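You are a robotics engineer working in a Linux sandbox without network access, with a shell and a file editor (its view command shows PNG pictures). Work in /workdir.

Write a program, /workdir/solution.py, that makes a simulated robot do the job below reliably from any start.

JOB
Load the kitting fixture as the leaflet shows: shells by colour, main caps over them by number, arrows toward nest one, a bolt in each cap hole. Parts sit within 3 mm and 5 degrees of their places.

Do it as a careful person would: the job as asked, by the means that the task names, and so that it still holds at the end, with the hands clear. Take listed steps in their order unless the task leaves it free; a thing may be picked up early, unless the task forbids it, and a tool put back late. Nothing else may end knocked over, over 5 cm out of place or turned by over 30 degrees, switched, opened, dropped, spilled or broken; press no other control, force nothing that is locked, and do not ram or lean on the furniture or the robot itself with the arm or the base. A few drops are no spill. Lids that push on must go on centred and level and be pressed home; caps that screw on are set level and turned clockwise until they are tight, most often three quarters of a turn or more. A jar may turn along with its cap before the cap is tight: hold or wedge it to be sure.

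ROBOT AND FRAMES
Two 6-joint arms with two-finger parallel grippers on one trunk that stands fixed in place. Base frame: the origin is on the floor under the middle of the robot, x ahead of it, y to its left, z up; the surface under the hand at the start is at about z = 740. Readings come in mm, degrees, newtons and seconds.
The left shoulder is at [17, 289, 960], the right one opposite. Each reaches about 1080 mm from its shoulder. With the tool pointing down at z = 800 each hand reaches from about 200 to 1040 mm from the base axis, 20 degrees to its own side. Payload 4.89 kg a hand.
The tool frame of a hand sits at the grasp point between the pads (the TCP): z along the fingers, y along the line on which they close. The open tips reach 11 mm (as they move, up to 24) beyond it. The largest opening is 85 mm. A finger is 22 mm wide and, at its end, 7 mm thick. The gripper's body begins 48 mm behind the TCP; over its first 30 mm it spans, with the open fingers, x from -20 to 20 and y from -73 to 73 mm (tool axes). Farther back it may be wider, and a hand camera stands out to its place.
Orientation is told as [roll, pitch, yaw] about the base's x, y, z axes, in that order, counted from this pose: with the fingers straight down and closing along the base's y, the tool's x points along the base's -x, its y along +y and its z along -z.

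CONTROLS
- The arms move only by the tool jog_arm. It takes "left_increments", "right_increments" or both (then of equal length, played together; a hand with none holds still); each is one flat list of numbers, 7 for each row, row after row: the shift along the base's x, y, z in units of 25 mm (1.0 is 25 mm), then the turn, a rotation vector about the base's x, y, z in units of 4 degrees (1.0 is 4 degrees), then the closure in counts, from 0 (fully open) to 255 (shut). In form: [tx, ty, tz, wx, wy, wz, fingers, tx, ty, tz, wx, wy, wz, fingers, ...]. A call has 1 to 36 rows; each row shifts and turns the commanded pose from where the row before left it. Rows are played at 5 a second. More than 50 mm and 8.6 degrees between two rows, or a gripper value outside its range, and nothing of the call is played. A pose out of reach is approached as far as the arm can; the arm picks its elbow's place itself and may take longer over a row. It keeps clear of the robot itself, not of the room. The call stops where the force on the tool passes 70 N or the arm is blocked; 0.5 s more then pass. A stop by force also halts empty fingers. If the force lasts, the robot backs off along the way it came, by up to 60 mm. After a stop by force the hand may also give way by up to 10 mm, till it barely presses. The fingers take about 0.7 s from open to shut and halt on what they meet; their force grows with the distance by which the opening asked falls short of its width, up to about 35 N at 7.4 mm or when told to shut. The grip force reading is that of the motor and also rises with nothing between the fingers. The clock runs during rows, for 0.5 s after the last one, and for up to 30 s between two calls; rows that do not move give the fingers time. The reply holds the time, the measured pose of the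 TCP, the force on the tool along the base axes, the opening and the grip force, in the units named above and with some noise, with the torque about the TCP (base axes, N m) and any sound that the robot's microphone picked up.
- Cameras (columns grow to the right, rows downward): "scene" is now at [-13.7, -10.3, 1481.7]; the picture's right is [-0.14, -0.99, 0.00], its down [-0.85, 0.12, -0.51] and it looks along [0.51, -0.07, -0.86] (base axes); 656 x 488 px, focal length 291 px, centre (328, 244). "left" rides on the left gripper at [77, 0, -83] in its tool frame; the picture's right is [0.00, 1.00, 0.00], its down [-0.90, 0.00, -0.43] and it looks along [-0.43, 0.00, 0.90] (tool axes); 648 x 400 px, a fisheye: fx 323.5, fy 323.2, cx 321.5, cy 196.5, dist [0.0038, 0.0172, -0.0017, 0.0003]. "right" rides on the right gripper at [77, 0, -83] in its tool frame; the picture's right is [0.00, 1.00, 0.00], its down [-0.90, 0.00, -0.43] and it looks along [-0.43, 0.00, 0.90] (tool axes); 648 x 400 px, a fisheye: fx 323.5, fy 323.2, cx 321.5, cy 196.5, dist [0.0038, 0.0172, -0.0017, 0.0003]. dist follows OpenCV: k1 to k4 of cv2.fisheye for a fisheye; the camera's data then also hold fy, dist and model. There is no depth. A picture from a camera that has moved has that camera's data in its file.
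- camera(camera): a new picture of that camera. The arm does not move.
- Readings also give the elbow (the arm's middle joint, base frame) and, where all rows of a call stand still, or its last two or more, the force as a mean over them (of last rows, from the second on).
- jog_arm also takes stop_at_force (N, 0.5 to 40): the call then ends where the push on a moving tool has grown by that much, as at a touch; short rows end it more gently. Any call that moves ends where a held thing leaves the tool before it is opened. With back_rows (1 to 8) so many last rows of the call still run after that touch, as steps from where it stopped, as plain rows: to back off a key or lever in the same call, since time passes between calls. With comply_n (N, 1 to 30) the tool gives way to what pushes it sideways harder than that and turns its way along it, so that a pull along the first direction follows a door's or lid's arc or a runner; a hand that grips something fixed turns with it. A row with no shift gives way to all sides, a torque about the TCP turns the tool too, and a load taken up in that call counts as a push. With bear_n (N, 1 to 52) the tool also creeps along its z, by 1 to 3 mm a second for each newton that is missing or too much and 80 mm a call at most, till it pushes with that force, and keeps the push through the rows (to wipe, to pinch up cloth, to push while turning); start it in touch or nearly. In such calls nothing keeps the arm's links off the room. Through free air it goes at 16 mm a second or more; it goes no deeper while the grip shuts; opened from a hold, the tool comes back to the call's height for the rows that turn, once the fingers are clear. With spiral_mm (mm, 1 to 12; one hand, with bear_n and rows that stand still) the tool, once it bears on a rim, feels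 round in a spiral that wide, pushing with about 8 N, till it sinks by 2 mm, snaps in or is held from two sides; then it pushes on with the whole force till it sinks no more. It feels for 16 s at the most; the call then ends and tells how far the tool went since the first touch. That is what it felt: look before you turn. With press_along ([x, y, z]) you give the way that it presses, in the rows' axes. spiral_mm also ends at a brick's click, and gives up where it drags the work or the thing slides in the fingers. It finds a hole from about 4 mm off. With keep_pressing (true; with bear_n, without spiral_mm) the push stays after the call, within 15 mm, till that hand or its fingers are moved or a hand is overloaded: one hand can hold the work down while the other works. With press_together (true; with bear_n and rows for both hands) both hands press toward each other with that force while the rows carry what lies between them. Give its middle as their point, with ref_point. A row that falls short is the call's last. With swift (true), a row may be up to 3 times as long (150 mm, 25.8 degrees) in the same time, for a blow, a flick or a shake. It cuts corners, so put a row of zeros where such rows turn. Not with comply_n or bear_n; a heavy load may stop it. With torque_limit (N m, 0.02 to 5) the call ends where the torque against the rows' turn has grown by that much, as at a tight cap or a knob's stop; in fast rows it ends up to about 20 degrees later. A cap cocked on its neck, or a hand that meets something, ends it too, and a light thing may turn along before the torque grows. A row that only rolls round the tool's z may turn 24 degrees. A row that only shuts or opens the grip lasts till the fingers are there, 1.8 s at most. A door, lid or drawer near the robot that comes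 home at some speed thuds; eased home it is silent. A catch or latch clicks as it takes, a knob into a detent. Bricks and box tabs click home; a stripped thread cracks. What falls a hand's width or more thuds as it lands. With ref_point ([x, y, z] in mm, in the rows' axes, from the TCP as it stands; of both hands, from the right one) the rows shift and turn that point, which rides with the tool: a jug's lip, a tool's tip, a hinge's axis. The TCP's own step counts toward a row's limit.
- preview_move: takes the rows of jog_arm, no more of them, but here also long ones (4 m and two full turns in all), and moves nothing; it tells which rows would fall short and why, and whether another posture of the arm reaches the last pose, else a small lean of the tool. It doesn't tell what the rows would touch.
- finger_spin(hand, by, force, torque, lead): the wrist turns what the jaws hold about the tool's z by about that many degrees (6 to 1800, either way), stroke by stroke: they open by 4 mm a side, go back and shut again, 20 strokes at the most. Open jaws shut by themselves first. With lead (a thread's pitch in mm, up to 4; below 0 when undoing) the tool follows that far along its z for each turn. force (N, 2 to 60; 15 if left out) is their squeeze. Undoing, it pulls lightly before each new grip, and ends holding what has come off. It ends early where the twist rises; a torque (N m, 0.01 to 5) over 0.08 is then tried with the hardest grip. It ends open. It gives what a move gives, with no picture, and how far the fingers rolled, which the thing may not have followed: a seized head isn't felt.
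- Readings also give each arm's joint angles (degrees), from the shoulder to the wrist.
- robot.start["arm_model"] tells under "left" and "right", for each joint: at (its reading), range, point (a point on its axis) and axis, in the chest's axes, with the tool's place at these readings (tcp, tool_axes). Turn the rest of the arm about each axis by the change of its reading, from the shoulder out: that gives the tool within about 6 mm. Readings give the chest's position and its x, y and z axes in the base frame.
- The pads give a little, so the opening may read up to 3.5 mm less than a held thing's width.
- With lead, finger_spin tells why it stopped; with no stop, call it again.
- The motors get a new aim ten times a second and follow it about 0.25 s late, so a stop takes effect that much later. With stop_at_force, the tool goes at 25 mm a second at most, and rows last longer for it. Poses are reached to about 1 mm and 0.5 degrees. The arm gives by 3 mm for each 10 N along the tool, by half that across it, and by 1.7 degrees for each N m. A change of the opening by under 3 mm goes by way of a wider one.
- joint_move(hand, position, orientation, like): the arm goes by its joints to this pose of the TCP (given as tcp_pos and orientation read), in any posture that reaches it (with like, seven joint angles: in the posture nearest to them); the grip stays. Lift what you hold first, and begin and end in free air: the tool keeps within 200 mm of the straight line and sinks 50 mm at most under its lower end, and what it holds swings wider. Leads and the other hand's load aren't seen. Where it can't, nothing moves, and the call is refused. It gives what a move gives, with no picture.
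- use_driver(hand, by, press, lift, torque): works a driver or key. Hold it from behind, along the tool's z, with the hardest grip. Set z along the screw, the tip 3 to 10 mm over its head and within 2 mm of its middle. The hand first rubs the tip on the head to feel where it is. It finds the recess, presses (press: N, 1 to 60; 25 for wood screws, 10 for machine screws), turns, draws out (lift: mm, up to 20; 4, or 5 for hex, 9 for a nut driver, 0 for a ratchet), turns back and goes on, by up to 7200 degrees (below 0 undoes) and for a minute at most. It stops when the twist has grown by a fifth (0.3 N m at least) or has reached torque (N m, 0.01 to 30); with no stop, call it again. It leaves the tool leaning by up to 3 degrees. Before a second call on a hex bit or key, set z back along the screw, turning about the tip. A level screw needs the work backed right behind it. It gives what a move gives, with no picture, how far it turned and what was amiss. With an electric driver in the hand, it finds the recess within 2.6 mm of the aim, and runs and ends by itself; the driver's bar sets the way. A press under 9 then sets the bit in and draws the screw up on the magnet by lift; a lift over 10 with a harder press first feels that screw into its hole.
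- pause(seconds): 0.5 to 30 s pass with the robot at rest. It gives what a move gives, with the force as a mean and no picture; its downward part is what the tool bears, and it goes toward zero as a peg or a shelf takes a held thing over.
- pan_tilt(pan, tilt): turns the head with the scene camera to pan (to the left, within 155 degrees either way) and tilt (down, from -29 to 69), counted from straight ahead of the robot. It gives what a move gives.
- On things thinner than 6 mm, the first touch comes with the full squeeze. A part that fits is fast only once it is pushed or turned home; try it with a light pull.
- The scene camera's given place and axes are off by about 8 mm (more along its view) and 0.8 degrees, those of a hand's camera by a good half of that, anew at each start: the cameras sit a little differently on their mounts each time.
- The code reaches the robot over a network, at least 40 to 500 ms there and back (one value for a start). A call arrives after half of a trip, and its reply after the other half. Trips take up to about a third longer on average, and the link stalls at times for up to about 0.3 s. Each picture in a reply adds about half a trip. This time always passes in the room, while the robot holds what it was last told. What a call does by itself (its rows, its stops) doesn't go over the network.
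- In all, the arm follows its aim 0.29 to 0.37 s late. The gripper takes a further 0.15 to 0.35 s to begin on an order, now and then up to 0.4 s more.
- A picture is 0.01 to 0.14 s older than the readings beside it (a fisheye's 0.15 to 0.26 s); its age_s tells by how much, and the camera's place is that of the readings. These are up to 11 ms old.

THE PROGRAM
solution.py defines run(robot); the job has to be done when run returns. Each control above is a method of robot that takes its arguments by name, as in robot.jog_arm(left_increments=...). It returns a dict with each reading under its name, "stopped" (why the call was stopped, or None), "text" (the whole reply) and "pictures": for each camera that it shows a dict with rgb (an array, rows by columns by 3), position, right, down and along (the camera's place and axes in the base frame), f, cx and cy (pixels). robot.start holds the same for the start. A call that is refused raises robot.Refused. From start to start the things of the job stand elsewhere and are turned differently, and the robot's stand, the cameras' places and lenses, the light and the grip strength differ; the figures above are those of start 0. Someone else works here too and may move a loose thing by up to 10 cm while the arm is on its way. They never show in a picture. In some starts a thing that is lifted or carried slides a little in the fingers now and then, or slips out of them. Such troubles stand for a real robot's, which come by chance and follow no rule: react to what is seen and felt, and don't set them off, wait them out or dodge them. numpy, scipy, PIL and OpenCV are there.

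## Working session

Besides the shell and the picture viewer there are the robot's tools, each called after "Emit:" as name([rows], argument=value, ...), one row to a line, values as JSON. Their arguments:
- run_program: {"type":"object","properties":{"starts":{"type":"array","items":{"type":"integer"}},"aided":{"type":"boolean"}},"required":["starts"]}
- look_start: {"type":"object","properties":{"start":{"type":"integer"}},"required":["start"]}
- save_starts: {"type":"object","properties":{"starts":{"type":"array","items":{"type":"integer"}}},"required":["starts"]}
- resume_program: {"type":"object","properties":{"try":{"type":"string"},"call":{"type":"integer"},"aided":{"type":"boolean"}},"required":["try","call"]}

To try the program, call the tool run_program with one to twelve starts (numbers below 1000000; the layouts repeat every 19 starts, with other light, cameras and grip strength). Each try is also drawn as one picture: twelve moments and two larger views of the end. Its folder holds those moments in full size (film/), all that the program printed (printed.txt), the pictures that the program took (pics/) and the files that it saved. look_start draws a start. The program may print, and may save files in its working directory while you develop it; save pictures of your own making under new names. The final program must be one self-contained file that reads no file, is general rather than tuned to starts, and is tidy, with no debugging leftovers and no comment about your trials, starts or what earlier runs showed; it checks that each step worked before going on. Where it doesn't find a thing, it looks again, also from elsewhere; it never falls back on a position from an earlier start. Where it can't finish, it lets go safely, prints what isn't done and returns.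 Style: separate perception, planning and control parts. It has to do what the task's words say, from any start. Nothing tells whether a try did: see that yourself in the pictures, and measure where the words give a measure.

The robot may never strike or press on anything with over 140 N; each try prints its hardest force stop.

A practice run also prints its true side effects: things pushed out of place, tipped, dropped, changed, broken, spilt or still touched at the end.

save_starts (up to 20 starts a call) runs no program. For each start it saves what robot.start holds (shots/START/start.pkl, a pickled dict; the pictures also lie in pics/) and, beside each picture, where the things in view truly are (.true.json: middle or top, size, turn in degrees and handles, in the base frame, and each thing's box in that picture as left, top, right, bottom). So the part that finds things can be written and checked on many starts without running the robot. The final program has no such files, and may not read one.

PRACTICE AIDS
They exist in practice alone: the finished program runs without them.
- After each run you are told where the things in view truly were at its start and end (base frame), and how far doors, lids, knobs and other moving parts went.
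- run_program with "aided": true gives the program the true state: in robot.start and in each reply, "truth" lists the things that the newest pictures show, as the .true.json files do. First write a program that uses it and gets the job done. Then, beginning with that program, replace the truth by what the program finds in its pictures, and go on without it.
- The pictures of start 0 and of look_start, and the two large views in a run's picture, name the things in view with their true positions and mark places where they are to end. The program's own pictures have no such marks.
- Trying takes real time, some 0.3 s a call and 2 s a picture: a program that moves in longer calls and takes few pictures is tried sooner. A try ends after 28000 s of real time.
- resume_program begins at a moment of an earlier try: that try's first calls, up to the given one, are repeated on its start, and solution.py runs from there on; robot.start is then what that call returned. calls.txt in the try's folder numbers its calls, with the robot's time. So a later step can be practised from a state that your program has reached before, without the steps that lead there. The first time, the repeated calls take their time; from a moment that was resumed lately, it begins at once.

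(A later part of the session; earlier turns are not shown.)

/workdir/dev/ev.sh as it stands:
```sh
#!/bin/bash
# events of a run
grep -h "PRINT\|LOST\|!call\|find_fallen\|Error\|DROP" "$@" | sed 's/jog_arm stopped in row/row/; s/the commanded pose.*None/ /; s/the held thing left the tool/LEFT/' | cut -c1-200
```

```bash
cd /workdir; bash dev/ev.sh runs/015_start9/log.txt | cut -c1-170 | head -150
```

```text
 334.7    LOST yellow shell in look [ 486.3 -108.2  753.3]
 334.7 PRINT yellow shell: it is no longer between the fingers
 361.0    find_fallen yellow shell [48, 49, 50] [510.1 -29.6 740.1  -1.   -0.5  78.9] s0.96 a0.63 e0.93 n7242   2.5s
 391.7    find_fallen yellow shell [51, 52, 53] [ 509.7  -29.7  740.8    0.2   -0.3 -101.7] s0.96 a0.63 e0.84 n22622   2.1s
 421.6 DROP yellow shell [ -58.9 -159.9   82.6]
 424.0 PRINT yellow shell: it slipped out of the fingers
 424.0    LOST yellow shell in note_drop [ 575.6 -208.9  822.6]
 447.3    find_fallen yellow shell [57, 58, 59] [ 544.6 -185.   748.4  -24.9    0.5  175. ] s0.97 a0.64 e0.90 n7842   2.3s
 476.3    find_fallen yellow shell [60, 61, 62] [ 544.5 -185.2  747.7   -0.7  -15.1   -3.5] s0.97 a0.65 e0.79 n21660   1.8s
 736.2 DROP cap 1 [-30.4 196.1 104. ]
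 738.4 PRINT cap 1: it slipped out of the fingers
 738.4    LOST cap 1 in note_drop [604.1 147.1 844.1]
 759.8    find_fallen cap 1 [91, 92, 93] [521.8 125.7 790.4  32.4 150.5 -83.5] s0.93 a0.49 e0.70 n17599  TRUE d=[-0.2  0.2  0.5] yaw=53.0 tilt=123 2.1s
 787.4    find_fallen cap 1 [94, 95, 96] [521.9 125.7 790.3  32.4 150.7 -83.4] s0.90 a0.44 e0.69 n47334  TRUE d=[-0.2  0.2  0.3] yaw=53.0 tilt=123 1.9s
 834.4    LOST cap 1 in put_down [441.  81. 752.]
 855.9    find_fallen cap 1 [102, 103, 104] [439.9 112.3 752.3  89.1   0.1  -0.1] s0.92 a0.57 e0.65 n18088  TRUE d=[-1.1  0.9  0.7] yaw=-38.0 tilt=90 1.9s
 883.2    find_fallen cap 1 [105, 106, 107] [440.3 112.3 752.1  89.9  -0.   -0.1] s0.93 a0.59 e0.62 n52358  TRUE d=[-0.7  0.9  0.2] yaw=-38.0 tilt=90 1.7s
 898.8    LOST cap 1 in confirm [441.8  83.1 752. ]
 898.8 PRINT cap 1: it is no longer between the fingers
 923.8    find_fallen cap 1 [110, 111, 112] [ 440.2  112.5  752.5    0.5 -126.9  127.4] s0.92 a0.58 e0.65 n18634  TRUE d=[-0.7  1.1  0.7] yaw=-38.0 tilt=90 2.4s
 950.9    find_fallen cap 1 [113, 114, 115] [ 440.2  112.6  752.8    0.4 -127.   127.3] s0.92 a0.58 e0.60 n53819  TRUE d=[-0.8  1.2  0.9] yaw=-38.0 tilt=90 1.7s
1003.5    LOST cap 1 in put_down [441.  101.  795.9]
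1024.2    find_fallen cap 1 [122, 123, 124] [443.5 131.4 796.7  69.4  68.8 -69.7] s0.86 a0.39 e0.64 n16972  TRUE d=[-0.8  0.   0.8] yaw=180.0 tilt=90 2.3s
1051.7    find_fallen cap 1 [125, 126, 127] [443.4 131.  799.7  70.5  69.2 -68.9] s0.85 a0.40 e0.49 n42105  TRUE d=[-0.9 -0.4  3.3] yaw=180.0 tilt=90 1.7s
1108.5    LOST cap 1 in put_down [631.  291.  795.9]
1129.7    find_fallen cap 1 [134, 135, 136] [610.9 293.2 796.3   2.   90.1  -2.2] s0.90 a0.48 e0.72 n15929  TRUE d=[-0.7  0.9  0.3] yaw=-93.0 tilt=90 1.9s
1155.9    find_fallen cap 1 [137, 138, 139] [610.9 293.5 796.4   2.2  90.1  -2.2] s0.90 a0.46 e0.66 n38993  TRUE d=[-0.8  1.1  0.3] yaw=-93.0 tilt=90 1.5s
1176.8    !call 549 row 15 (left hand): LEFT;   [] [645.2, 225.4, 828.3] F [-0.2, 0.1, -0.9] gap 0.0
1181.7 PRINT cap 1: it slipped out of the fingers
1181.7    LOST cap 1 in note_drop [644.4 225.6 811.1]
1204.2    find_fallen cap 1 [143, 144, 145] [628.6 247.6 739.5  -0.3  -0.1  -6.9] s0.89 a0.56 e0.73 n23372  TRUE d=[-0.5  0.8 -0.1] yaw=-97.0 tilt=0 1.7s
1230.6    find_fallen cap 1 [146, 147, 148] [628.6 247.7 739.8  -0.1  -0.1  -7. ] s0.90 a0.57 e0.71 n62797  TRUE d=[-0.4  0.8  0.2] yaw=-97.0 tilt=0 1.6s
1370.9 DROP bolt [ 19.4  45.3 139.2]
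1373.0 PRINT bolt: it slipped out of the fingers
1373.0    LOST bolt in note_drop [653.8  -3.8 879.2]
1394.5    find_fallen bolt [164, 165, 166] [586.6  -3.6 758.9   0.2  85.1  -1.4] s0.98 a0.59 e0.86 n1732  TRUE d=[-0.   0.6  0.9] yaw=-86.0 tilt=86 3.8s
1424.7    find_fallen bolt [167, 168, 169] None   1.9s
1458.5    find_fallen bolt [170, 171, 172, 173] [586.5  -3.7 758.8  -8.   84.5 -10.5] s0.99 a0.63 e0.82 n5504  TRUE d=[-0.2  0.5  1. ] yaw=-86.0 tilt=86 4.3s
1493.3    find_fallen bolt [174, 175, 176] None   1.7s
1532.1    find_fallen bolt [177, 178, 179, 180, 181, 182] [586.6  -4.  759.8  31.4  82.2  31.4] s0.99 a0.66 e0.87 n1309  TRUE d=[ 0.  -0.   0.5] yaw=-86.0 tilt=86 7.4s
1566.7    find_fallen bolt [183, 184, 185] None   1.8s
1642.8    find_fallen bolt [186, 187, 188, 189, 190, 191, 192, 193, 194, 195, 196, 197] [586.6  -3.7 759.1 -33.6  81.1 -38. ] s0.97 a0.59 e0.86 n2682  TRUE d=[-0.   0.4  
1688.2    find_fallen bolt [198, 199, 200] None   2.6s
1688.2 PRINT bolt: it was not found
1715.4    find_fallen bolt [201, 202, 203] [586.   -3.8 758.6  10.6  84.2  10. ] s0.97 a0.59 e0.86 n2500  TRUE d=[-0.7  0.4  0.9] yaw=-86.0 tilt=86 4.8s
1748.7    find_fallen bolt [204, 205, 206] [586.2  -3.5 758.8  10.4  84.2   9.1] s0.99 a0.65 e0.78 n5280  TRUE d=[-0.5  0.4  1. ] yaw=-86.0 tilt=86 1.5s
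1763.2    LOST bolt in confirm [632.7  -5.1 763. ]
1763.2 PRINT bolt: it is no longer between the fingers
1789.7    find_fallen bolt [209, 210, 211] None   4.6s
1834.9    find_fallen bolt [212, 213, 214, 215] [586.6  -3.6 758.2  24.2  82.1  24.7] s1.00 a0.67 e0.77 n4588  TRUE d=[-0.1  0.5  0.4] yaw=-86.0 tilt=86 4.6s
1869.3    find_fallen bolt [216, 217, 218] None   2.8s
1910.0    find_fallen bolt [219, 220, 221, 222, 223, 224] [585.2  -4.  764.4  32.3  84.1  31.2] s0.98 a0.65 e0.86 n1339  TRUE d=[-1.3  0.   3.5] yaw=-86.0 tilt=86 9.1s
1944.1    find_fallen bolt [225, 226, 227] None   2.8s
2024.3    find_fallen bolt [228, 229, 230, 231, 232, 233, 234, 235, 236, 237, 238, 239] [586.6  -3.7 759.5  29.2  81.9  29.7] s0.97 a0.59 e0.84 n2697  TRUE d=[-0.1  0.4  
2069.4    find_fallen bolt [240, 241, 242] None   2.3s
2069.4 PRINT bolt: it was not found
2098.5    find_fallen bolt [243, 244, 245] [591.1  -3.7 780.7   3.  103.1   0.4] s0.92 a0.45 e0.59 n2274  TRUE d=[3.4 0.2 8.1] yaw=-86.0 tilt=86 4.4s
2129.5    find_fallen bolt [246, 247, 248] None   1.9s
2164.1    find_fallen bolt [249, 250, 251, 252] [586.6  -3.5 758.   -2.8  84.5  -5. ] s0.98 a0.65 e0.81 n5202  TRUE d=[-0.1  0.5  0.4] yaw=-86.0 tilt=86 6.3s
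2205.1    find_fallen bolt [253, 254, 255] None   2.2s
2249.3    find_fallen bolt [256, 257, 258, 259, 260, 261] [586.4  -3.8 759.7  11.7  85.7  10.4] s0.99 a0.67 e0.86 n1289  TRUE d=[-0.3  0.1  0.7] yaw=-86.0 tilt=86 7.7s
2283.6    find_fallen bolt [262, 263, 264] None   2.7s
2362.6    find_fallen bolt [265, 266, 267, 268, 269, 270, 271, 272, 273, 274, 275, 276] [586.5  -3.6 759.7 -10.   85.3 -12.8] s0.97 a0.60 e0.85 n2680  TRUE d=[-0.2  0.4  
2400.5    find_fallen bolt [277, 278, 279] None   2.3s
2400.5 PRINT bolt: it was not found
2474.1    !call 1062 row 21 (right hand): LEFT;   [] [506.8, -108.3, 860.5] F [-0.5, -0.3, -0.1] gap 0.2
2479.9 PRINT bolt: it slipped out of the fingers
2479.9    LOST bolt in note_drop [ 505.8 -108.   812.4]
2501.5    find_fallen bolt [287, 288, 289] [ 526.   -83.   745.3   98.    36.4 -104.5] s0.87 a0.54 e0.89 n2937  TRUE d=[-0.1  0.6  0.8] yaw=134.0 tilt=86 3.5s
2531.5    find_fallen bolt [290, 291, 292] [ 526.1  -82.9  745.3   98.    35.1 -103.6] s0.89 a0.58 e0.83 n8621  TRUE d=[0.  0.7 0.9] yaw=134.0 tilt=86 2.4s
2591.3    LOST bolt in confirm [678.3 -48.7 820.5]
2591.3    LOST bolt in put_down [678.3 -48.7 820.5]
2612.2    find_fallen bolt [300, 301, 302] [585.7   6.2 758.9 -37.5  78.7 -41.9] s0.98 a0.44 e0.72 n2929  TRUE d=[0.  0.8 1.2] yaw=-95.0 tilt=86 3.5s
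2642.5    find_fallen bolt [303, 304, 305] [595.5   4.5 754.6  23.6  82.   25.5] s0.98 a0.59 e0.40 n5457  TRUE d=[ 9.7 -0.7 -2.8] yaw=-95.0 tilt=86 2.0s
2642.5    LOST bolt in pick_up [641.7   4.3 759.2]
2642.5 PRINT bolt: no way to grip it was found
2675.0    find_fallen bolt [306, 307, 308] [585.4   6.1 759.2 -19.8  84.1 -22.4] s0.99 a0.54 e0.81 n2026  TRUE d=[-0.2  0.6  0.7] yaw=-95.0 tilt=86 3.5s
2705.0    find_fallen bolt [309, 310, 311] [589.1   6.2 760.3   3.3  91.2   0.2] s0.98 a0.57 e0.54 n5119  TRUE d=[ 3.5 -0.4 -2.8] yaw=-95.0 tilt=86 2.4s
2705.0    LOST bolt in pick_up [635.5   4.6 759.2]
2705.0 PRINT bolt: no way to grip it was found
2738.7    find_fallen bolt [312, 313, 314] [585.5   6.1 759.6  -9.7  85.9 -11.4] s0.99 a0.54 e0.79 n2015  TRUE d=[-0.1  0.6  0.6] yaw=-95.0 tilt=86 3.3s
2768.4    find_fallen bolt [315, 316, 317] [595.4   5.1 756.   -7.3  86.5  -9.4] s0.98 a0.59 e0.42 n5469  TRUE d=[ 9.8 -0.8 -3.2] yaw=-95.0 tilt=86 2.0s
2768.4    LOST bolt in pick_up [641.8   4.2 758.8]
2768.4 PRINT bolt: no way to grip it was found
2802.8    find_fallen bolt [318, 319, 320] [585.5   6.2 759.4  -2.   86.   -3.2] s0.99 a0.53 e0.80 n2045  TRUE d=[-0.1  0.7  0.7] yaw=-95.0 tilt=86 3.3s
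2833.3    find_fallen bolt [321, 322, 323] [595.4   5.6 757.7 -26.8  84.5 -30.6] s0.98 a0.60 e0.38 n5551  TRUE d=[ 9.8 -0.7 -2.2] yaw=-95.0 tilt=86 2.0s
2833.3    LOST bolt in pick_up [641.8   4.3 759.8]
2833.3 PRINT bolt: no way to grip it was found
2866.1    find_fallen bolt [324, 325, 326] [585.3   6.2 760.    8.2  85.9   7.8] s0.99 a0.53 e0.83 n2017  TRUE d=[-0.3  0.7  1.1] yaw=-95.0 tilt=86 3.3s
2896.2    find_fallen bolt [327, 328, 329] [594.3   6.6 760.3  11.6  86.3   9.5] s0.98 a0.54 e0.36 n5693  TRUE d=[8.7 0.2 0.7] yaw=-95.0 tilt=86 2.4s
2973.7 DROP bolt [  0.8 -54.4 132.9]
2976.1 PRINT bolt: it slipped out of the fingers
2976.1    LOST bolt in note_drop [ 635.4 -103.4  872.9]
2997.9    find_fallen bolt [338, 339, 340] [ 568.6 -102.8  759.5  -15.6   84.8  -15. ] s0.99 a0.59 e0.85 n1932  TRUE d=[-1.   0.1  0.8] yaw=82.0 tilt=86 3.6s
3026.9    find_fallen bolt [341, 342, 343] [ 568.8 -102.6  758.9  -26.7   82.9  -27.1] s1.00 a0.68 e0.88 n3836  TRUE d=[-0.9  0.1  0.1] yaw=82.0 tilt=86 2.1s
3042.4    LOST bolt in confirm [ 615.5 -101.3  762.1]
3042.4 PRINT bolt: it is no longer between the fingers
3071.8    find_fallen bolt [346, 347, 348] [ 568.8 -103.   758.4    7.3   84.5   10. ] s0.98 a0.56 e0.78 n3039  TRUE d=[-1.  -0.   0.7] yaw=82.0 tilt=86 3.4s
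3100.8    find_fallen bolt [349, 350, 351] [ 568.4 -103.   758.6    5.2   84.7    7.8] s0.98 a0.59 e0.85 n4654  TRUE d=[-1.3  0.1  0.9] yaw=82.0 tilt=86 2.5s
3117.7    LOST bolt in confirm [ 615.5 -102.2  762.9]
3117.7 PRINT bolt: it is no longer between the fingers
3144.2    find_fallen bolt [354, 355, 356] [ 568.6 -102.8  759.9  -25.    82.9  -25. ] s0.98 a0.57 e0.85 n1985  TRUE d=[-1.   0.1  1.4] yaw=82.0 tilt=86 3.4s
3173.2    find_fallen bolt [357, 358, 359] [ 568.9 -102.6  759.8  -25.1   84.   -25.1] s0.99 a0.68 e0.88 n3857  TRUE d=[-0.7  0.1  0.5] yaw=82.0 tilt=86 2.8s
3189.2    LOST bolt in confirm [ 615.  -101.9  762.4]
3189.2 PRINT bolt: it is no longer between the fingers
3217.0    find_fallen bolt [362, 363, 364] [ 568.9 -103.3  758.3   40.7   78.4   46. ] s0.98 a0.55 e0.82 n3006  TRUE d=[-0.8 -0.3  0.1] yaw=82.0 tilt=86 4.3s
3247.1    find_fallen bolt [365, 366, 367] [ 568.8 -102.8  758.5  -36.9   79.   -38.4] s0.99 a0.60 e0.84 n4490  TRUE d=[-0.8  0.1  0.5] yaw=82.0 tilt=86 3.0s
3266.5    LOST bolt in confirm [ 615.  -101.7  762.4]
3266.5 PRINT bolt: it is no longer between the fingers
3292.7    find_fallen bolt [370, 371, 372] [ 568.6 -102.9  759.2   21.1   83.8   24.8] s0.99 a0.58 e0.85 n1975  TRUE d=[-1.1  0.1  0.8] yaw=82.0 tilt=86 4.2s
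3323.9    find_fallen bolt [373, 374, 375] [ 569.  -102.7  759.1   17.1   85.4   19.7] s0.99 a0.68 e0.88 n3858  TRUE d=[-0.6  0.1 -0.1] yaw=82.0 tilt=86 2.4s
3339.1    LOST bolt in confirm [ 615.4 -101.5  761.8]
3339.1 PRINT bolt: it is no longer between the fingers
3366.6    find_fallen bolt [378, 379, 380] [ 568.8 -103.1  758.8  -43.5   76.3  -45.6] s0.98 a0.55 e0.81 n3035  TRUE d=[-0.9 -0.   0.9] yaw=82.0 tilt=86 3.6s
3399.8    find_fallen bolt [381, 382, 383] [ 568.5 -102.9  758.7    8.5   84.6   11.3] s0.98 a0.58 e0.85 n4553  TRUE d=[-1.2  0.1  0.8] yaw=82.0 tilt=86 2.5s
3418.4    LOST bolt in confirm [ 615.5 -102.   762.7]
3418.4 PRINT bolt: it is no longer between the fingers
3444.9    find_fallen bolt [386, 387, 388] None   4.4s
3481.1    find_fallen bolt [389, 390, 391, 392] [ 569.  -102.7  757.8   17.3   82.4   21.3] s0.98 a0.67 e0.83 n5829  TRUE d=[-0.8  0.3  1. ] yaw=82.0 tilt=86 4.0s
3515.3    find_fallen bolt [393, 394, 395] [ 568.8 -102.8  758.5   11.3   85.4   13.7] s1.00 a0.69 e0.87 n3815  TRUE d=[-0.8  0.  -0.2] yaw=82.0 tilt=86 2.5s
3535.9    LOST bolt in confirm [ 615.3 -101.6  761.8]
3535.9 PRINT bolt: it is no longer between the fingers
3564.4    find_fallen bolt [398, 399, 400] [ 568.8 -103.2  758.1    7.3   84.4   10.3] s0.98 a0.56 e0.80 n3029  TRUE d=[-0.9 -0.   0.5] yaw=82.0 tilt=86 3.6s
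3594.0    find_fallen bolt [401, 402, 403] [ 568.6 -103.   758.4    0.3   84.9    2.4] s0.98 a0.59 e0.83 n4580  TRUE d=[-1.1  0.1  0.5] yaw=82.0 tilt=86 2.9s
3616.7    LOST bolt in confirm [ 615.7 -102.1  762.5]
3616.7 PRINT bolt: it is no longer between the fingers
3643.2    find_fallen bolt [406, 407, 408] [ 568.7 -102.8  759.   -24.6   83.3  -24.8] s0.99 a0.59 e0.85 n1949  TRUE d=[-0.9  0.   0.3] yaw=82.0 tilt=86 3.4s
3672.1    find_fallen bolt [409, 410, 411] [ 568.9 -102.5  760.5   18.1   85.9   20.3] s0.99 a0.68 e0.87 n3892  TRUE d=[-0.6  0.2  0.8] yaw=82.0 tilt=86 1.9s
3686.6    LOST bolt in confirm [ 615.1 -101.8  762.6]
3686.6 PRINT bolt: it is no longer between the fingers
3715.0    find_fallen bolt [414, 415, 416] [ 568.7 -103.   758.4  -22.2   82.4  -22.2] s0.98 a0.56 e0.80 n3022  TRUE d=[-1.   0.1  0.7] yaw=82.0 tilt=86 2.9s
3742.9    find_fallen bolt [417, 418, 419] [ 568.5 -102.9  758.5  -32.7   80.2  -33.7] s0.99 a0.60 e0.84 n4507  TRUE d=[-1.2  0.1  0.6] yaw=82.0 tilt=86 2.4s
3778.2 DROP bolt [ 22.4 -58.2 148.4]
3780.5 PRINT bolt: it slipped out of the fingers
3780.5    LOST bolt in note_drop [ 656.9 -107.2  888.4]
3801.7    find_fallen bolt [423, 424, 425] None   3.8s
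3836.3    find_fallen bolt [426, 427, 428, 429] None   3.9s
3878.5    find_fallen bolt [430, 431, 432, 433, 434, 435] [ 687.9  -83.3  763.  -109.9  -22.9  128.1] s0.92 a0.37 e0.39 n1467  TRUE d=[-1.9 16.4  7.4] yaw=94.0 tilt=86 7.
3910.8    find_fallen bolt [436, 437, 438] [595.1 -91.4 771.8  -9.3 100.6  -3.4] s0.93 a0.51 e0.33 n5925  TRUE d=[-3.3 15.   1. ] yaw=94.0 tilt=86 1.8s
3910.8    LOST bolt in confirm [ 614.8 -101.9  762.6]
3940.2    find_fallen bolt [439, 440, 441] [ 745.5  -10.2  757.   122.6    6.4 -131.2] s0.94 a0.38 e0.52 n2042  TRUE d=[-8.8  0.2  1.1] yaw=-86.0 tilt=90 3.4s
3971.8    find_fallen bolt [442, 443, 444] [660.6 -15.9 759.4 -29.2  86.4 -23.4] s0.99 a0.54 e0.71 n7940  TRUE d=[-1.   0.2  0.1] yaw=-86.0 tilt=90 1.5s
3971.8    LOST bolt in pick_up [639.6 -89.1 762.8]
3971.8 PRINT bolt: no way to grip it was found
4004.6    find_fallen bolt [445, 446, 447] None   3.4s
4050.2    find_fallen bolt [448, 449, 450, 451] [582.  -94.7 757.2 -15.   38.3 -28.1] s0.93 a0.49 e0.33 n10868   4.3s
4085.5    find_fallen bolt [452, 453, 454] None   3.2s
4126.4    find_fallen bolt [455, 456, 457, 458, 459, 460] [ 685.4 -101.9  759.2  102.5   -8.7 -137.9] s0.93 a0.58 e0.49 n1493  TRUE d=[-3.2  2.  10.6] yaw=94.0 tilt=86 8.
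4158.8    find_fallen bolt [461, 462, 463] None   2.0s
4235.4    find_fallen bolt [464, 465, 466, 467, 468, 469, 470, 471, 472, 473, 474, 475] [567.8 -95.5 756.2 -24.9  68.2 -31.1] s0.95 a0.50 e0.46 n3632  TRUE d=[-0.1 -1.9  
```

```bash
cd /workdir; for n in 10 11; do echo == $n; bash dev/ev.sh runs/015_start$n/log.txt | grep -v "in note_drop\|slipped out" | cut -c1-150 | awk '{k=$0; sub(/^ *[0-9.]+ +/,"",k); gsub(/[-0-9.\[\], ]+/," ",k); c[k]++; if (c[k]<=7) print}' | head -70; done
```

```text
== 10
 449.3 DROP yellow shell [   0.6 -184.8   85.3]
 477.4    find_fallen yellow shell [49, 50, 51] None   2.2s
 523.7    find_fallen yellow shell [52, 53, 54, 55] None   2.6s
 574.6    find_fallen yellow shell [56, 57, 58, 59, 60, 61] [ 555.4 -163.5  766.4   -0.6 -163.1   48.8] s0.88 a0.37 e0.44 n1659   3.6s
 604.8    find_fallen yellow shell [62, 63, 64] None   1.5s
 691.9    find_fallen yellow shell [65, 66, 67, 68, 69, 70, 71, 72, 73, 74, 75, 76] [ 556.2 -169.   765.5   15.2 -161.9   47.6] s0.87 a0.34 e0.37 n237
 732.0    find_fallen yellow shell [77, 78, 79] None   1.4s
 732.0 PRINT yellow shell: it was not found
 761.8    find_fallen yellow shell [80, 81, 82] None   1.8s
 807.3    find_fallen yellow shell [83, 84, 85, 86] None   2.7s
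 857.9    find_fallen yellow shell [87, 88, 89, 90, 91, 92] [ 554.8 -167.7  766.9   -0.7 -169.3   31.2] s0.89 a0.41 e0.40 n1688   4.1s
 892.2    find_fallen yellow shell [93, 94, 95] [ 557.1 -160.6  767.4  -35.4 -148.1   50.9] s0.87 a0.36 e0.36 n7012   1.5s
 926.3    LOST yellow shell in confirm [ 546.3 -173.8  757.3]
 926.3 PRINT yellow shell: it is no longer between the fingers
 954.2    find_fallen yellow shell [98, 99, 100] [ 554.5 -162.1  765.1  -15.  -153.4   50.2] s0.86 a0.38 e0.39 n2210   1.6s
 984.4    find_fallen yellow shell [101, 102, 103] None   1.9s
1071.5    find_fallen yellow shell [108, 109, 110, 111, 112, 113] [ 555.5 -165.2  765.8  150.1   -0.7  -11.1] s0.89 a0.39 e0.39 n1641   3.7s
1191.0 PRINT yellow shell: it was not found
1225.9    find_fallen yellow shell [129, 130, 131] [ 555.7 -161.5  767.8  -32.  -159.5   46.1] s0.84 a0.31 e0.38 n2129   1.4s
1348.0    find_fallen yellow shell [139, 140, 141, 142, 143, 144] [ 555.  -164.2  764.9    6.2 -165.6   53.3] s0.89 a0.39 e0.38 n1636   2.5s
1460.3 PRINT yellow shell: it was not found
1503.0 DROP cap 4 [-69.7 -78.2 103.1]
1529.9    find_fallen cap 4 [163, 164, 165] [366.1  41.2 759.7 -38.4  97.2 -92.1] s0.90 a0.56 e0.72 n18777  TRUE d=[-0.1  0.6  1. ] yaw=51.0 tilt=90 2
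1561.3    find_fallen cap 4 [166, 167, 168] [366.3  41.6 759.8  86.4  34.2  45.6] s0.90 a0.53 e0.64 n51993  TRUE d=[0.1 1.  0.9] yaw=51.0 tilt=90 1.9s
1693.5 DROP cap 3 [ 42.1 151.2 104.1]
1696.8    !call 653 row 19 (left hand): LEFT;   [] [536.3, 120.3, 883.6] F [-0.6, 1.0, -0.2] gap 0.0
1729.0    find_fallen cap 3 [182, 183, 184] [554.3 157.2 764.6  42.3  -3.5   2.6] s0.92 a0.33 e0.71 n22359  TRUE d=[ 0.1  0.5 -0.7] yaw=-85.0 tilt=42 
1761.2    find_fallen cap 3 [185, 186, 187] [ 554.3  157.2  764.2    4.9   64.3 -165.4] s0.92 a0.34 e0.67 n52022  TRUE d=[ 0.3  0.3 -1.1] yaw=-85.0 ti
1761.2    LOST cap 3 in pick_up [553.3 137.3 785.9]
1761.2 PRINT cap 3: no way to grip it was found
1796.0    find_fallen cap 3 [188, 189, 190] [554.3 157.7 765.1  43.3  -3.8   2.8] s0.92 a0.31 e0.68 n22858  TRUE d=[ 0.1  0.5 -0.6] yaw=-85.0 tilt=42 
1825.7    find_fallen cap 3 [191, 192, 193] [554.4 157.  764.1  42.2  -3.2   2.6] s0.92 a0.35 e0.70 n51248  TRUE d=[ 0.4  0.2 -1.2] yaw=-85.0 tilt=42 
1825.7    LOST cap 3 in pick_up [553.4 137.2 785.8]
1825.7 PRINT cap 3: no way to grip it was found
1861.3    find_fallen cap 3 [194, 195, 196] [554.1 158.3 765.5  44.2  -3.5   2.9] s0.92 a0.32 e0.69 n22840  TRUE d=[ 0.   0.8 -0.4] yaw=-85.0 tilt=42 
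1895.2    find_fallen cap 3 [197, 198, 199] None   2.0s
1942.4    find_fallen cap 3 [200, 201, 202, 203] [ 554.4  156.6  763.5    4.8   63.4 -165.7] s0.91 a0.34 e0.64 n82136  TRUE d=[ 0.4 -0.  -1.6] yaw=-85
1982.5    find_fallen cap 3 [204, 205, 206] [554.4 157.  763.7  42.2  -3.3   2.6] s0.92 a0.35 e0.70 n52947  TRUE d=[ 0.4  0.2 -1.6] yaw=-85.0 tilt=42 
1982.5    LOST cap 3 in pick_up [553.4 137.2 785.4]
1982.5 PRINT cap 3: no way to grip it was found
2018.7    find_fallen cap 3 [207, 208, 209] [554.3 128.6 805.1  -3.9 172.4  49.2] s0.88 a0.36 e0.37 n14437  TRUE d=[ 1.2  7.1 -6.9] yaw=-85.0 tilt=42 
2049.9    find_fallen cap 3 [210, 211, 212] [ 554.4  157.1  763.9    5.    64.3 -165.4] s0.92 a0.33 e0.67 n54172  TRUE d=[ 0.4  0.2 -1.4] yaw=-85.0 ti
2049.9    LOST cap 3 in pick_up [553.4 137.2 785.6]
2049.9 PRINT cap 3: no way to grip it was found
2119.3    find_fallen cap 3 [216, 217, 218] None   2.4s
2166.2    find_fallen cap 3 [219, 220, 221, 222] None   2.9s
2213.8    find_fallen cap 3 [223, 224, 225, 226, 227, 228] [ 553.9  157.2  764.7    4.5   62.6 -166.1] s0.92 a0.29 e0.73 n16053  TRUE d=[-0.1  0.8 -0.
2247.2    LOST cap 3 in pick_up [552.8 138.2 787.4]
2247.2 PRINT cap 3: no way to grip it was found
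2283.3    find_fallen cap 3 [232, 233, 234] [ 553.9  157.3  765.5    4.5   63.2 -165.8] s0.93 a0.32 e0.70 n25317  TRUE d=[-0.   0.7  0.4] yaw=-85.0 ti
2365.7 DROP cap 2 [ -1.   92.4 103.6]
2423.4    find_fallen cap 2 [244, 245, 246] [ 606.9  223.7  770.7  -49.3  -12.1 -164.9] s0.90 a0.39 e0.71 n48379  TRUE d=[ 0.6 -0.3 -1. ] yaw=-80.0 ti
2466.5    !call 907 row 2 (left hand): it sank and bears again, or is held from two sides None [] [533.5, 192.6, 818.2] F [1.1, 0.8, -5.3] gap 23.9
2509.3 DROP cap 1 [ -0.7 184.5 104.1]
2536.5    find_fallen cap 1 [255, 256, 257] [ 542.   243.9  812.7    2.1 -178.9   -0.2] s0.88 a0.24 e0.61 n13932  TRUE d=[-0.6 -0.   0.3] yaw=92.0 til
2628.9    LOST cap 1 in put_down [371.  401.  770.2]
2718.8    LOST cap 1 in confirm [376.3 400.5 767.9]
2718.8 PRINT cap 1: it is no longer between the fingers
2814.0    LOST cap 1 in confirm [376.3 400.4 768. ]
2814.0 PRINT cap 1: it is no longer between the fingers
2869.9    find_fallen cap 1 [286, 287, 288] [ 376.1  400.2  797.9 -180.     1.2    0.2] s0.86 a0.45 e0.59 n33289  TRUE d=[ 0.1  0.2 -0.5] yaw=89.0 til
2903.3    LOST cap 1 in confirm [376.5 400.5 768.1]
2903.3 PRINT cap 1: it is no longer between the fingers
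2995.3    LOST cap 1 in confirm [376.3 400.5 767.9]
2995.3 PRINT cap 1: it is no longer between the fingers
3051.8    find_fallen cap 1 [302, 303, 304] [ 376.2  400.1  797.6   -1.1 -179.8   -0.1] s0.87 a0.46 e0.60 n33114  TRUE d=[ 0.1  0.2 -0.8] yaw=89.0 til
3143.8    LOST cap 1 in confirm [374.3 400.5 770.2]
3143.8 PRINT cap 1: it is no longer between the fingers
3170.7    find_fallen cap 1 [312, 313, 314] [ 364.9  400.2  797.4 -179.8    0.2    0.1] s0.87 a0.48 e0.67 n12972  TRUE d=[-0.2  0.3 -1. ] yaw=90.0 til
3200.9    find_fallen cap 1 [315, 316, 317] [ 365.3  400.1  797.  -179.9   -0.    -0. ] s0.87 a0.48 e0.65 n33356  TRUE d=[ 0.3  0.2 -1.4] yaw=90.0 til
== 11
 305.7 DROP green shell [-54.2  25.7  85. ]
 330.8    find_fallen green shell [39, 40, 41] [ 539.5    9.5  748.2   23.9    0.3 -176.5] s0.96 a0.63 e0.89 n7546  TRUE d=[0.9 0.4 0.9] yaw=-88.0 til
 359.4    find_fallen green shell [42, 43, 44] [ 539.4    9.6  747.7   23.4    0.7 -176.7] s0.97 a0.65 e0.80 n20474  TRUE d=[0.9 0.5 0.5] yaw=-88.0 ti
 419.9 DROP red shell [ -64.6 -148.9   73.9]
 443.8    find_fallen red shell [53, 54, 55] [ 540.  -247.9  747.7   -3.8  -13.9  -39. ] s0.93 a0.61 e0.88 n7594  TRUE d=[0.3 1.  0.5] yaw=50.0 tilt=1
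 471.7    find_fallen red shell [56, 57, 58] [ 539.9 -248.3  747.8   -4.7  -14.3  -39.4] s0.93 a0.62 e0.86 n20814  TRUE d=[0.2 0.8 0.6] yaw=50.0 tilt=
 504.6    !call 235 row 2 (left hand): it sank and bears again, or is held from two sides None [] [635.0, -142.8, 817.6] F [1.4, -0.4, 0.0] gap 18.7
 553.1 DROP yellow shell [ -69.2 -159.4   77.9]
 576.9    find_fallen yellow shell [67, 68, 69] [ 502.  -236.4  766.4  -54.9 -166.3   -3.6] s0.93 a0.58 e0.71 n2786   2.2s
 604.5    find_fallen yellow shell [70, 71, 72] [ 501.9 -236.1  766.6 -167.4   54.7   14.1] s0.94 a0.56 e0.64 n7651   1.8s
 665.6    LOST yellow shell in put_down [ 451.  -199.   749.5]
 688.4    find_fallen yellow shell [78, 79, 80] [ 432.  -196.3  750.4  -58.5   80.8  -82.6] s0.68 a0.13 e0.60 n1952   1.9s
 714.6    find_fallen yellow shell [81, 82, 83] [ 431.6 -196.3  749.9   77.4   56.3   55.8] s0.83 a0.27 e0.62 n6515   1.1s
 735.9    LOST yellow shell in confirm [ 444.8 -201.1  749.5]
 735.9 PRINT yellow shell: it is no longer between the fingers
 761.2    find_fallen yellow shell [86, 87, 88] [ 431.6 -196.4  751.   -59.5   82.7  -82.4] s0.73 a0.17 e0.62 n1930   1.9s
 787.8    find_fallen yellow shell [89, 90, 91] [ 431.6 -196.5  749.8  -59.6   83.   -82.3] s0.81 a0.25 e0.65 n6531   1.3s
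 846.7    LOST yellow shell in look [ 451.  -199.   753.2]
 846.7    LOST yellow shell in put_down [ 451.  -199.   753.2]
 868.7    find_fallen yellow shell [98, 99, 100] [ 449.3 -200.2  749.4   64.6  -88.2  -62.8] s0.81 a0.35 e0.62 n1758   2.1s
1021.4 DROP cap 5 [-181.   -96.6   50. ]
1082.0    !call 483 row 23 (left hand): LEFT;   [] [487.1, -46.1, 817.6] F [0.8, 0.9, 0.9] gap 0.2
1109.3    find_fallen cap 4 [122, 123, 124] [457.6  42.3 752.1  88.3 -12.3 -12.9] s0.91 a0.58 e0.66 n18980  TRUE d=[0.5 0.1 0.6] yaw=60.0 tilt=90 1.8s
1136.0    find_fallen cap 4 [125, 126, 127] [ 457.6   42.6  752.7  -16.8 -118.7  118.5] s0.93 a0.60 e0.65 n52794  TRUE d=[0.4 0.4 0.6] yaw=60.0 tilt=9
1195.0 PRINT cap 4: its arrow points the other way
1265.0 DROP cap 3 [170.5 320.6  42.4]
1290.5    find_fallen cap 3 [141, 142, 143] [766.3 338.8 752.4 -52.6  89.4 -91. ] s0.94 a0.60 e0.67 n17114  TRUE d=[0.9 0.4 0.8] yaw=-94.0 tilt=90 1.7
1317.5    find_fallen cap 3 [144, 145, 146] [766.1 338.6 752.4 -52.6  89.8 -90.7] s0.92 a0.58 e0.61 n50372  TRUE d=[0.8 0.2 0.6] yaw=-94.0 tilt=90 1.5
1438.2 DROP cap 2 [ -0.7  94.3 100.1]
1449.2    !call 659 row 2 (left hand): it sank and bears again, or is held from two sides None [] [641.8, 44.2, 840.7] F [-0.4, 0.4, 0.1] gap 23.9
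1494.2 DROP cap 1 [-76.8 314.5  43.6]
1545.2 DROP bolt [-143.6  114.4   59.4]
1568.8    find_fallen bolt [171, 172, 173] [488.2 -19.  743.6 -61.6  73.   82.5] s0.84 a0.49 e0.85 n2722  TRUE d=[ 0.3  0.3 -0.3] yaw=-102.0 tilt=86 3
1599.4    find_fallen bolt [174, 175, 176] [487.8 -18.9 745.  -79.6  39.   45.6] s0.88 a0.56 e0.81 n7715  TRUE d=[-0.1  0.4  0.6] yaw=-102.0 tilt=86 2
1742.3    LOST bolt in confirm [678.  -49.7 820.5]
1742.3    LOST bolt in put_down [678.  -49.7 820.5]
1764.0    find_fallen bolt [192, 193, 194] [732.9  24.  745.9  59.9  74.3 -77.3] s0.95 a0.64 e0.71 n2528  TRUE d=[0.5 0.6 1.1] yaw=173.0 tilt=86 4.5s
1797.8    find_fallen bolt [195, 196, 197] [733.1  23.6 745.7  43.1  91.7 -98.3] s0.92 a0.62 e0.57 n6950  TRUE d=[0.5 0.2 1.6] yaw=173.0 tilt=86 2.6s
1824.1    LOST bolt in pick_up [733.7 -21.8 749.8]
1824.1 PRINT bolt: the fingers did not get hold of it
1849.5    find_fallen bolt [200, 201, 202] [731.4  24.1 747.1  42.9  94.2 -98.2] s0.94 a0.63 e0.60 n2687  TRUE d=[-0.2  0.7  1.6] yaw=175.0 tilt=86 4.
1880.6    find_fallen bolt [203, 204, 205] [732.1  23.9 747.1  80.   39.7 -39.8] s0.95 a0.65 e0.60 n6201  TRUE d=[0.3 0.5 1.6] yaw=175.0 tilt=86 1.9s
1904.1    LOST bolt in pick_up [732.6 -22.2 749.7]
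1904.1 PRINT bolt: the fingers did not get hold of it
1928.4    find_fallen bolt [208, 209, 210] [732.7  26.7 745.   68.7  62.4 -65. ] s0.95 a0.65 e0.58 n2658  TRUE d=[-0.4  0.3 -0.1] yaw=175.0 tilt=86 4.
1963.8    find_fallen bolt [211, 212, 213] [ 733.1   26.7  744.8   31.1  102.  -111.1] s0.93 a0.63 e0.56 n7383  TRUE d=[-0.3  0.4  0.9] yaw=175.0 tilt
1991.1    LOST bolt in pick_up [733.  -18.5 749.2]
1991.1 PRINT bolt: the fingers did not get hold of it
2016.1    find_fallen bolt [216, 217, 218] [733.3  22.1 746.6  61.3  73.3 -78.1] s0.94 a0.63 e0.59 n2721  TRUE d=[-0.4  0.7  1.9] yaw=174.0 tilt=86 3.
2048.2    find_fallen bolt [219, 220, 221] [733.3  22.4 761.5  75.7  71.1 -62.6] s0.94 a0.62 e0.44 n7104  TRUE d=[-0.2  1.3  8.2] yaw=174.0 tilt=86 2.
2073.0    LOST bolt in pick_up [729.1 -24.1 756. ]
2073.0 PRINT bolt: the fingers did not get hold of it
2097.4    find_fallen bolt [224, 225, 226] [ 731.9   29.6  745.8   41.1   96.8 -100.9] s0.95 a0.64 e0.55 n2652  TRUE d=[-0.3  0.1  0.1] yaw=174.0 tilt
2128.8    find_fallen bolt [227, 228, 229] [733.4  29.8 744.9  72.4  54.8 -58.6] s0.91 a0.60 e0.62 n6845  TRUE d=[0.7 0.4 0.4] yaw=174.0 tilt=86 2.4s
2154.9    LOST bolt in pick_up [733.2 -15.9 748.6]
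2154.9 PRINT bolt: the fingers did not get hold of it
2180.3    find_fallen bolt [232, 233, 234] [732.9  25.7 747.   61.3  74.8 -78.9] s0.94 a0.63 e0.57 n2705  TRUE d=[-0.9  0.2  1.6] yaw=174.0 tilt=86 4.
2455.6    !call 1112 row 7 (right hand): LEFT;   [] [516.2, -370.1, 891.1] F [-0.5, -0.7, -0.8] gap 0.0
2481.7    find_fallen bolt [268, 269, 270] [ 520.5 -423.   748.1   -0.6   -0.1    0.1] s0.85 a0.38 e0.76 n3251  TRUE d=[ 0.4 -0.5  0.6] yaw=34.0 tilt=
2626.7 DROP bolt [ -99.8 -134.7  121. ]
2650.2    find_fallen bolt [287, 288, 289] [ 444.  -300.2  745.9   79.6   75.4 -109.7] s0.83 a0.46 e0.84 n1563   4.2s
2682.0    find_fallen bolt [290, 291, 292] [ 443.9 -299.9  745.3   90.     9.8  -56.7] s0.84 a0.51 e0.82 n7736   2.1s
2722.0    LOST bolt in put_down [ 451. -259.  748.]
2743.2    find_fallen bolt [298, 299, 300] [ 497.1 -263.1  745.   107.4  -22.9 -114.6] s0.85 a0.50 e0.88 n2678   3.8s
2773.1    find_fallen bolt [301, 302, 303] [ 497.1 -263.2  745.2   96.7  -37.3 -102.6] s0.90 a0.58 e0.83 n7729   2.6s
3217.0    LOST bolt in put_down [ 451. -259.  748.]
3237.7    find_fallen bolt [344, 345, 346] [ 497.4 -262.1  745.3 -119.8   -9.6  129.6] s0.90 a0.55 e0.87 n2581   4.1s
3267.1    find_fallen bolt [347, 348, 349] [ 497.1 -262.1  744.9  102.5  -29.9 -109.6] s0.88 a0.55 e0.85 n7771   2.1s
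3368.6    !call 1652 row 1 (right hand): LEFT;   [] [412.3, -259.3, 785.0] F [0.0, -0.5, 0.4] gap 0.0
3390.8    find_fallen bolt [357, 358, 359] [ 498.5 -257.1  744.6  111.6  -22.  -121.1] s0.86 a0.50 e0.88 n2683   3.9s
```

```bash
cd /workdir; for n in 9 10 11 13 16 22; do echo == $n; grep -B3 "PRINT.*no longer between" runs/015_start$n/log.txt | grep "track" | cut -c1-210 | awk '{k=$3 $4; c[k]++; if (c[k]<=3) print}'; done; cat dev/ov.py
```

```text
== 9
 898.8    track cap 1 [109] [439.9 111.5 752.   90.    0.1   0.1] s0.94 a0.49 e0.32 n34255 d [-1.9 -0.9  0.   0.  -0.   0.2] TRUE d=[-1.1  0.1  0. ] yaw=-38.0 tilt=90 0.1s
1763.2    track bolt [208] [586.6  -3.3 757.2   1.6  82.9  -1.8] s0.96 a0.00 e0.03 n23 d [0. 0. 0. 0. 0. 0.] TRUE d=[-0.3 -0.1  1. ] yaw=-86.0 tilt=86 0.2s
3042.4    track bolt [345] [ 569.2 -102.7  758.9   -1.3   86.1    1.4] s0.00 a0.00 e0.00 n0 d [0. 0. 0. 0. 0. 0.] TRUE d=[-0.5  0.7  0.1] yaw=82.0 tilt=86 0.1s
3117.7    track bolt [353] [ 569.2 -102.7  758.1   -0.5   84.1    0.5] s0.00 a0.00 e0.00 n0 d [0. 0. 0. 0. 0. 0.] TRUE d=[-0.5 -0.2  0.9] yaw=82.0 tilt=86 0.1s
3189.2    track bolt [361] [ 568.8 -102.1  757.4   -0.2   83.8    0.2] s0.00 a0.00 e0.00 n0 d [0. 0. 0. 0. 0. 0.] TRUE d=[-1.   0.1  0.4] yaw=82.0 tilt=86 0.1s
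3266.5    track bolt [369] [ 568.7 -102.2  757.5   -0.5   83.9    0.5] s0.00 a0.00 e0.00 n0 d [0. 0. 0. 0. 0. 0.] TRUE d=[-1.   0.3  0.4] yaw=82.0 tilt=86 0.1s
3339.1    track bolt [377] [ 569.1 -102.5  758.    -0.8   85.3    0.9] s0.00 a0.00 e0.00 n0 d [0. 0. 0. 0. 0. 0.] TRUE d=[-0.6  0.5 -0.2] yaw=82.0 tilt=86 0.1s
3418.4    track bolt [385] [ 569.3 -102.6  757.8   -0.5   83.9    0.6] s0.00 a0.00 e0.00 n0 d [0. 0. 0. 0. 0. 0.] TRUE d=[-0.5 -0.   0.7] yaw=82.0 tilt=86 0.1s
3535.9    track bolt [397] [ 569.  -102.4  757.7   -0.7   84.9    0.7] s0.00 a0.00 e0.00 n0 d [0. 0. 0. 0. 0. 0.] TRUE d=[-0.7  0.4 -0.2] yaw=82.0 tilt=86 0.1s
3616.7    track bolt [405] [ 569.4 -102.8  758.3   -0.6   84.7    0.7] s0.00 a0.00 e0.00 n0 d [0. 0. 0. 0. 0. 0.] TRUE d=[-0.3 -0.1  0.5] yaw=82.0 tilt=86 0.1s
3686.6    track bolt [413] [ 568.8 -102.7  758.6   -0.8   85.1    0.9] s0.00 a0.00 e0.00 n0 d [0. 0. 0. 0. 0. 0.] TRUE d=[-0.9  0.2  0.6] yaw=82.0 tilt=86 0.1s
== 10
 926.3    track yellow shell [97] [ 546.6 -165.4  767.4  -39.4 -149.2   50.9] s0.79 a0.37 e0.11 n2852 d [-5.3  2.  -0.   0.  -0.1  0.6]  0.1s
2718.8    track cap 1 [274] [ 377.9  400.   797.3 -179.1    1.2    4.2] s0.90 a0.49 e0.31 n25224 d [ 0.2 -0.1  0.   0.6  1.7  0.2] TRUE d=[ 0.6  0.5 -1.1] yaw=89.0 tilt=180 0.1s
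2814.0    track cap 1 [282] [ 378.7  400.2  797.5 -179.5    0.7    2.8] s0.92 a0.53 e0.23 n24559 d [1.4 0.  0.1 0.5 0.9 0.5] TRUE d=[ 1.8  0.4 -0.9] yaw=89.0 tilt=180 0.0s
2903.3    track cap 1 [290] [ 377.5  399.9  797.5 -179.    -3.4    3.7] s0.89 a0.45 e0.20 n25911 d [-0.2 -0.1  0.   0.9  1.4  3.1] TRUE d=[ 0.3  0.4 -0.9] yaw=89.0 tilt=180 0.1s
== 11
 735.9    track yellow shell [85] [ 435.7 -198.3  749.5   76.9   55.8   55.8] s0.91 a0.45 e0.29 n2558 d [ 3.5 -1.3 -0.   0.  -0.   1.9]  0.1s
== 13
== 16
 933.5    track cap 5 [105] [248.8 -94.  795.9   7.4  89.8  -7.4] s0.89 a0.41 e0.14 n28702 d [-1.2 -1.2 -0.   0.   0.  -8.2]  0.1s
1001.1    track cap 5 [113] [249.2 -95.6 795.9   4.4  89.9  -4.4] s0.91 a0.45 e0.27 n29197 d [-0.4 -0.9 -0.   0.  -0.  -4.7]  0.1s
2548.2    track bolt [279] [399.    6.2 759.1   6.3  85.7  -6.7] s0.92 a0.55 e0.27 n4974 d [-0.9 -3.4 -0.1  0.  -0.  -5.1] TRUE d=[-0.1 -3.5  0.4] yaw=-103.0 tilt=86 0.1s
2623.4    track bolt [287] [399.3   6.4 759.    6.7  85.3  -7.2] s0.93 a0.57 e0.25 n5021 d [-0.9 -3.5 -0.1 -0.  -0.2 -5.3] TRUE d=[ 0.1 -3.8  0.6] yaw=-103.0 tilt=86 0.1s
2694.8    track bolt [295] [399.2   6.4 758.5   7.2  84.   -7.9] s0.93 a0.57 e0.25 n5044 d [-0.3 -4.1 -0.   0.2  1.2 -4.8] TRUE d=[-0.2 -4.4  1.2] yaw=-103.0 tilt=86 0.1s
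2769.5    track bolt [303] [399.4   6.1 759.1   6.4  85.5  -6.8] s0.92 a0.56 e0.29 n4920 d [-0.5 -3.4 -0.1  0.  -0.3 -5.2] TRUE d=[ 0.2 -3.8  0.6] yaw=-103.0 tilt=86 0.1s
3161.3    track bolt [345] [407.9   4.  757.7   4.1  84.4  -4.6] s0.84 a0.16 e0.30 n2673 d [-0.7 -1.3 -0.1 -0.1 -0.9 -0.6] TRUE d=[-0.1 -6.5  0.2] yaw=167.0 tilt=86 0.1s
3235.2    track bolt [353] [408.4   9.1 758.8   9.3  85.1  -9.9] s0.82 a0.17 e0.33 n2683 d [-0.2 -1.7 -0.1  0.3  1.3 -5.9] TRUE d=[-0.3 -6.9  0.5] yaw=167.0 tilt=86 0.2s
3310.9    track bolt [361] [408.2   9.3 758.    6.2  84.4  -6.8] s0.93 a0.18 e0.28 n2924 d [-0.4  1.9  0.1  0.2  1.1 -2.4] TRUE d=[ 0.  -3.5  0.4] yaw=167.0 tilt=86 0.2s
== 22
# overlay: ov.py RUN name:id[:k] ...
from rec import *
r=Rec(sys.argv[1]); ims=[]; L=[]
for a in sys.argv[2:]:
    a=a.split(':'); name={'t':'track','f':'find_fallen','h':'find_in_hand','u':'find_upright'}[a[0]]; vid=int(a[1]); k=int(a[2]) if len(a)>2 else 0
    vs,w,p,args,T=r.call(name,vid,k); prepare(vs,w,p); v=[v for v in vs if v.id==vid][0]
    if T is None: ims.append(vis.draw(v,[],None,.75))
    else:
        d=np.linalg.norm(apply(T,p.shape.middle)-v.pose[:3,3])
        ims.append(vis.draw(v,[(p.shape,T,(0,0,255))],(480,400),min(4,d/323*380/(2.3*p.shape.radius))))
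    L.append(':'.join(a))
vis.grid(ims,min(4,len(ims)),labels=L)
```

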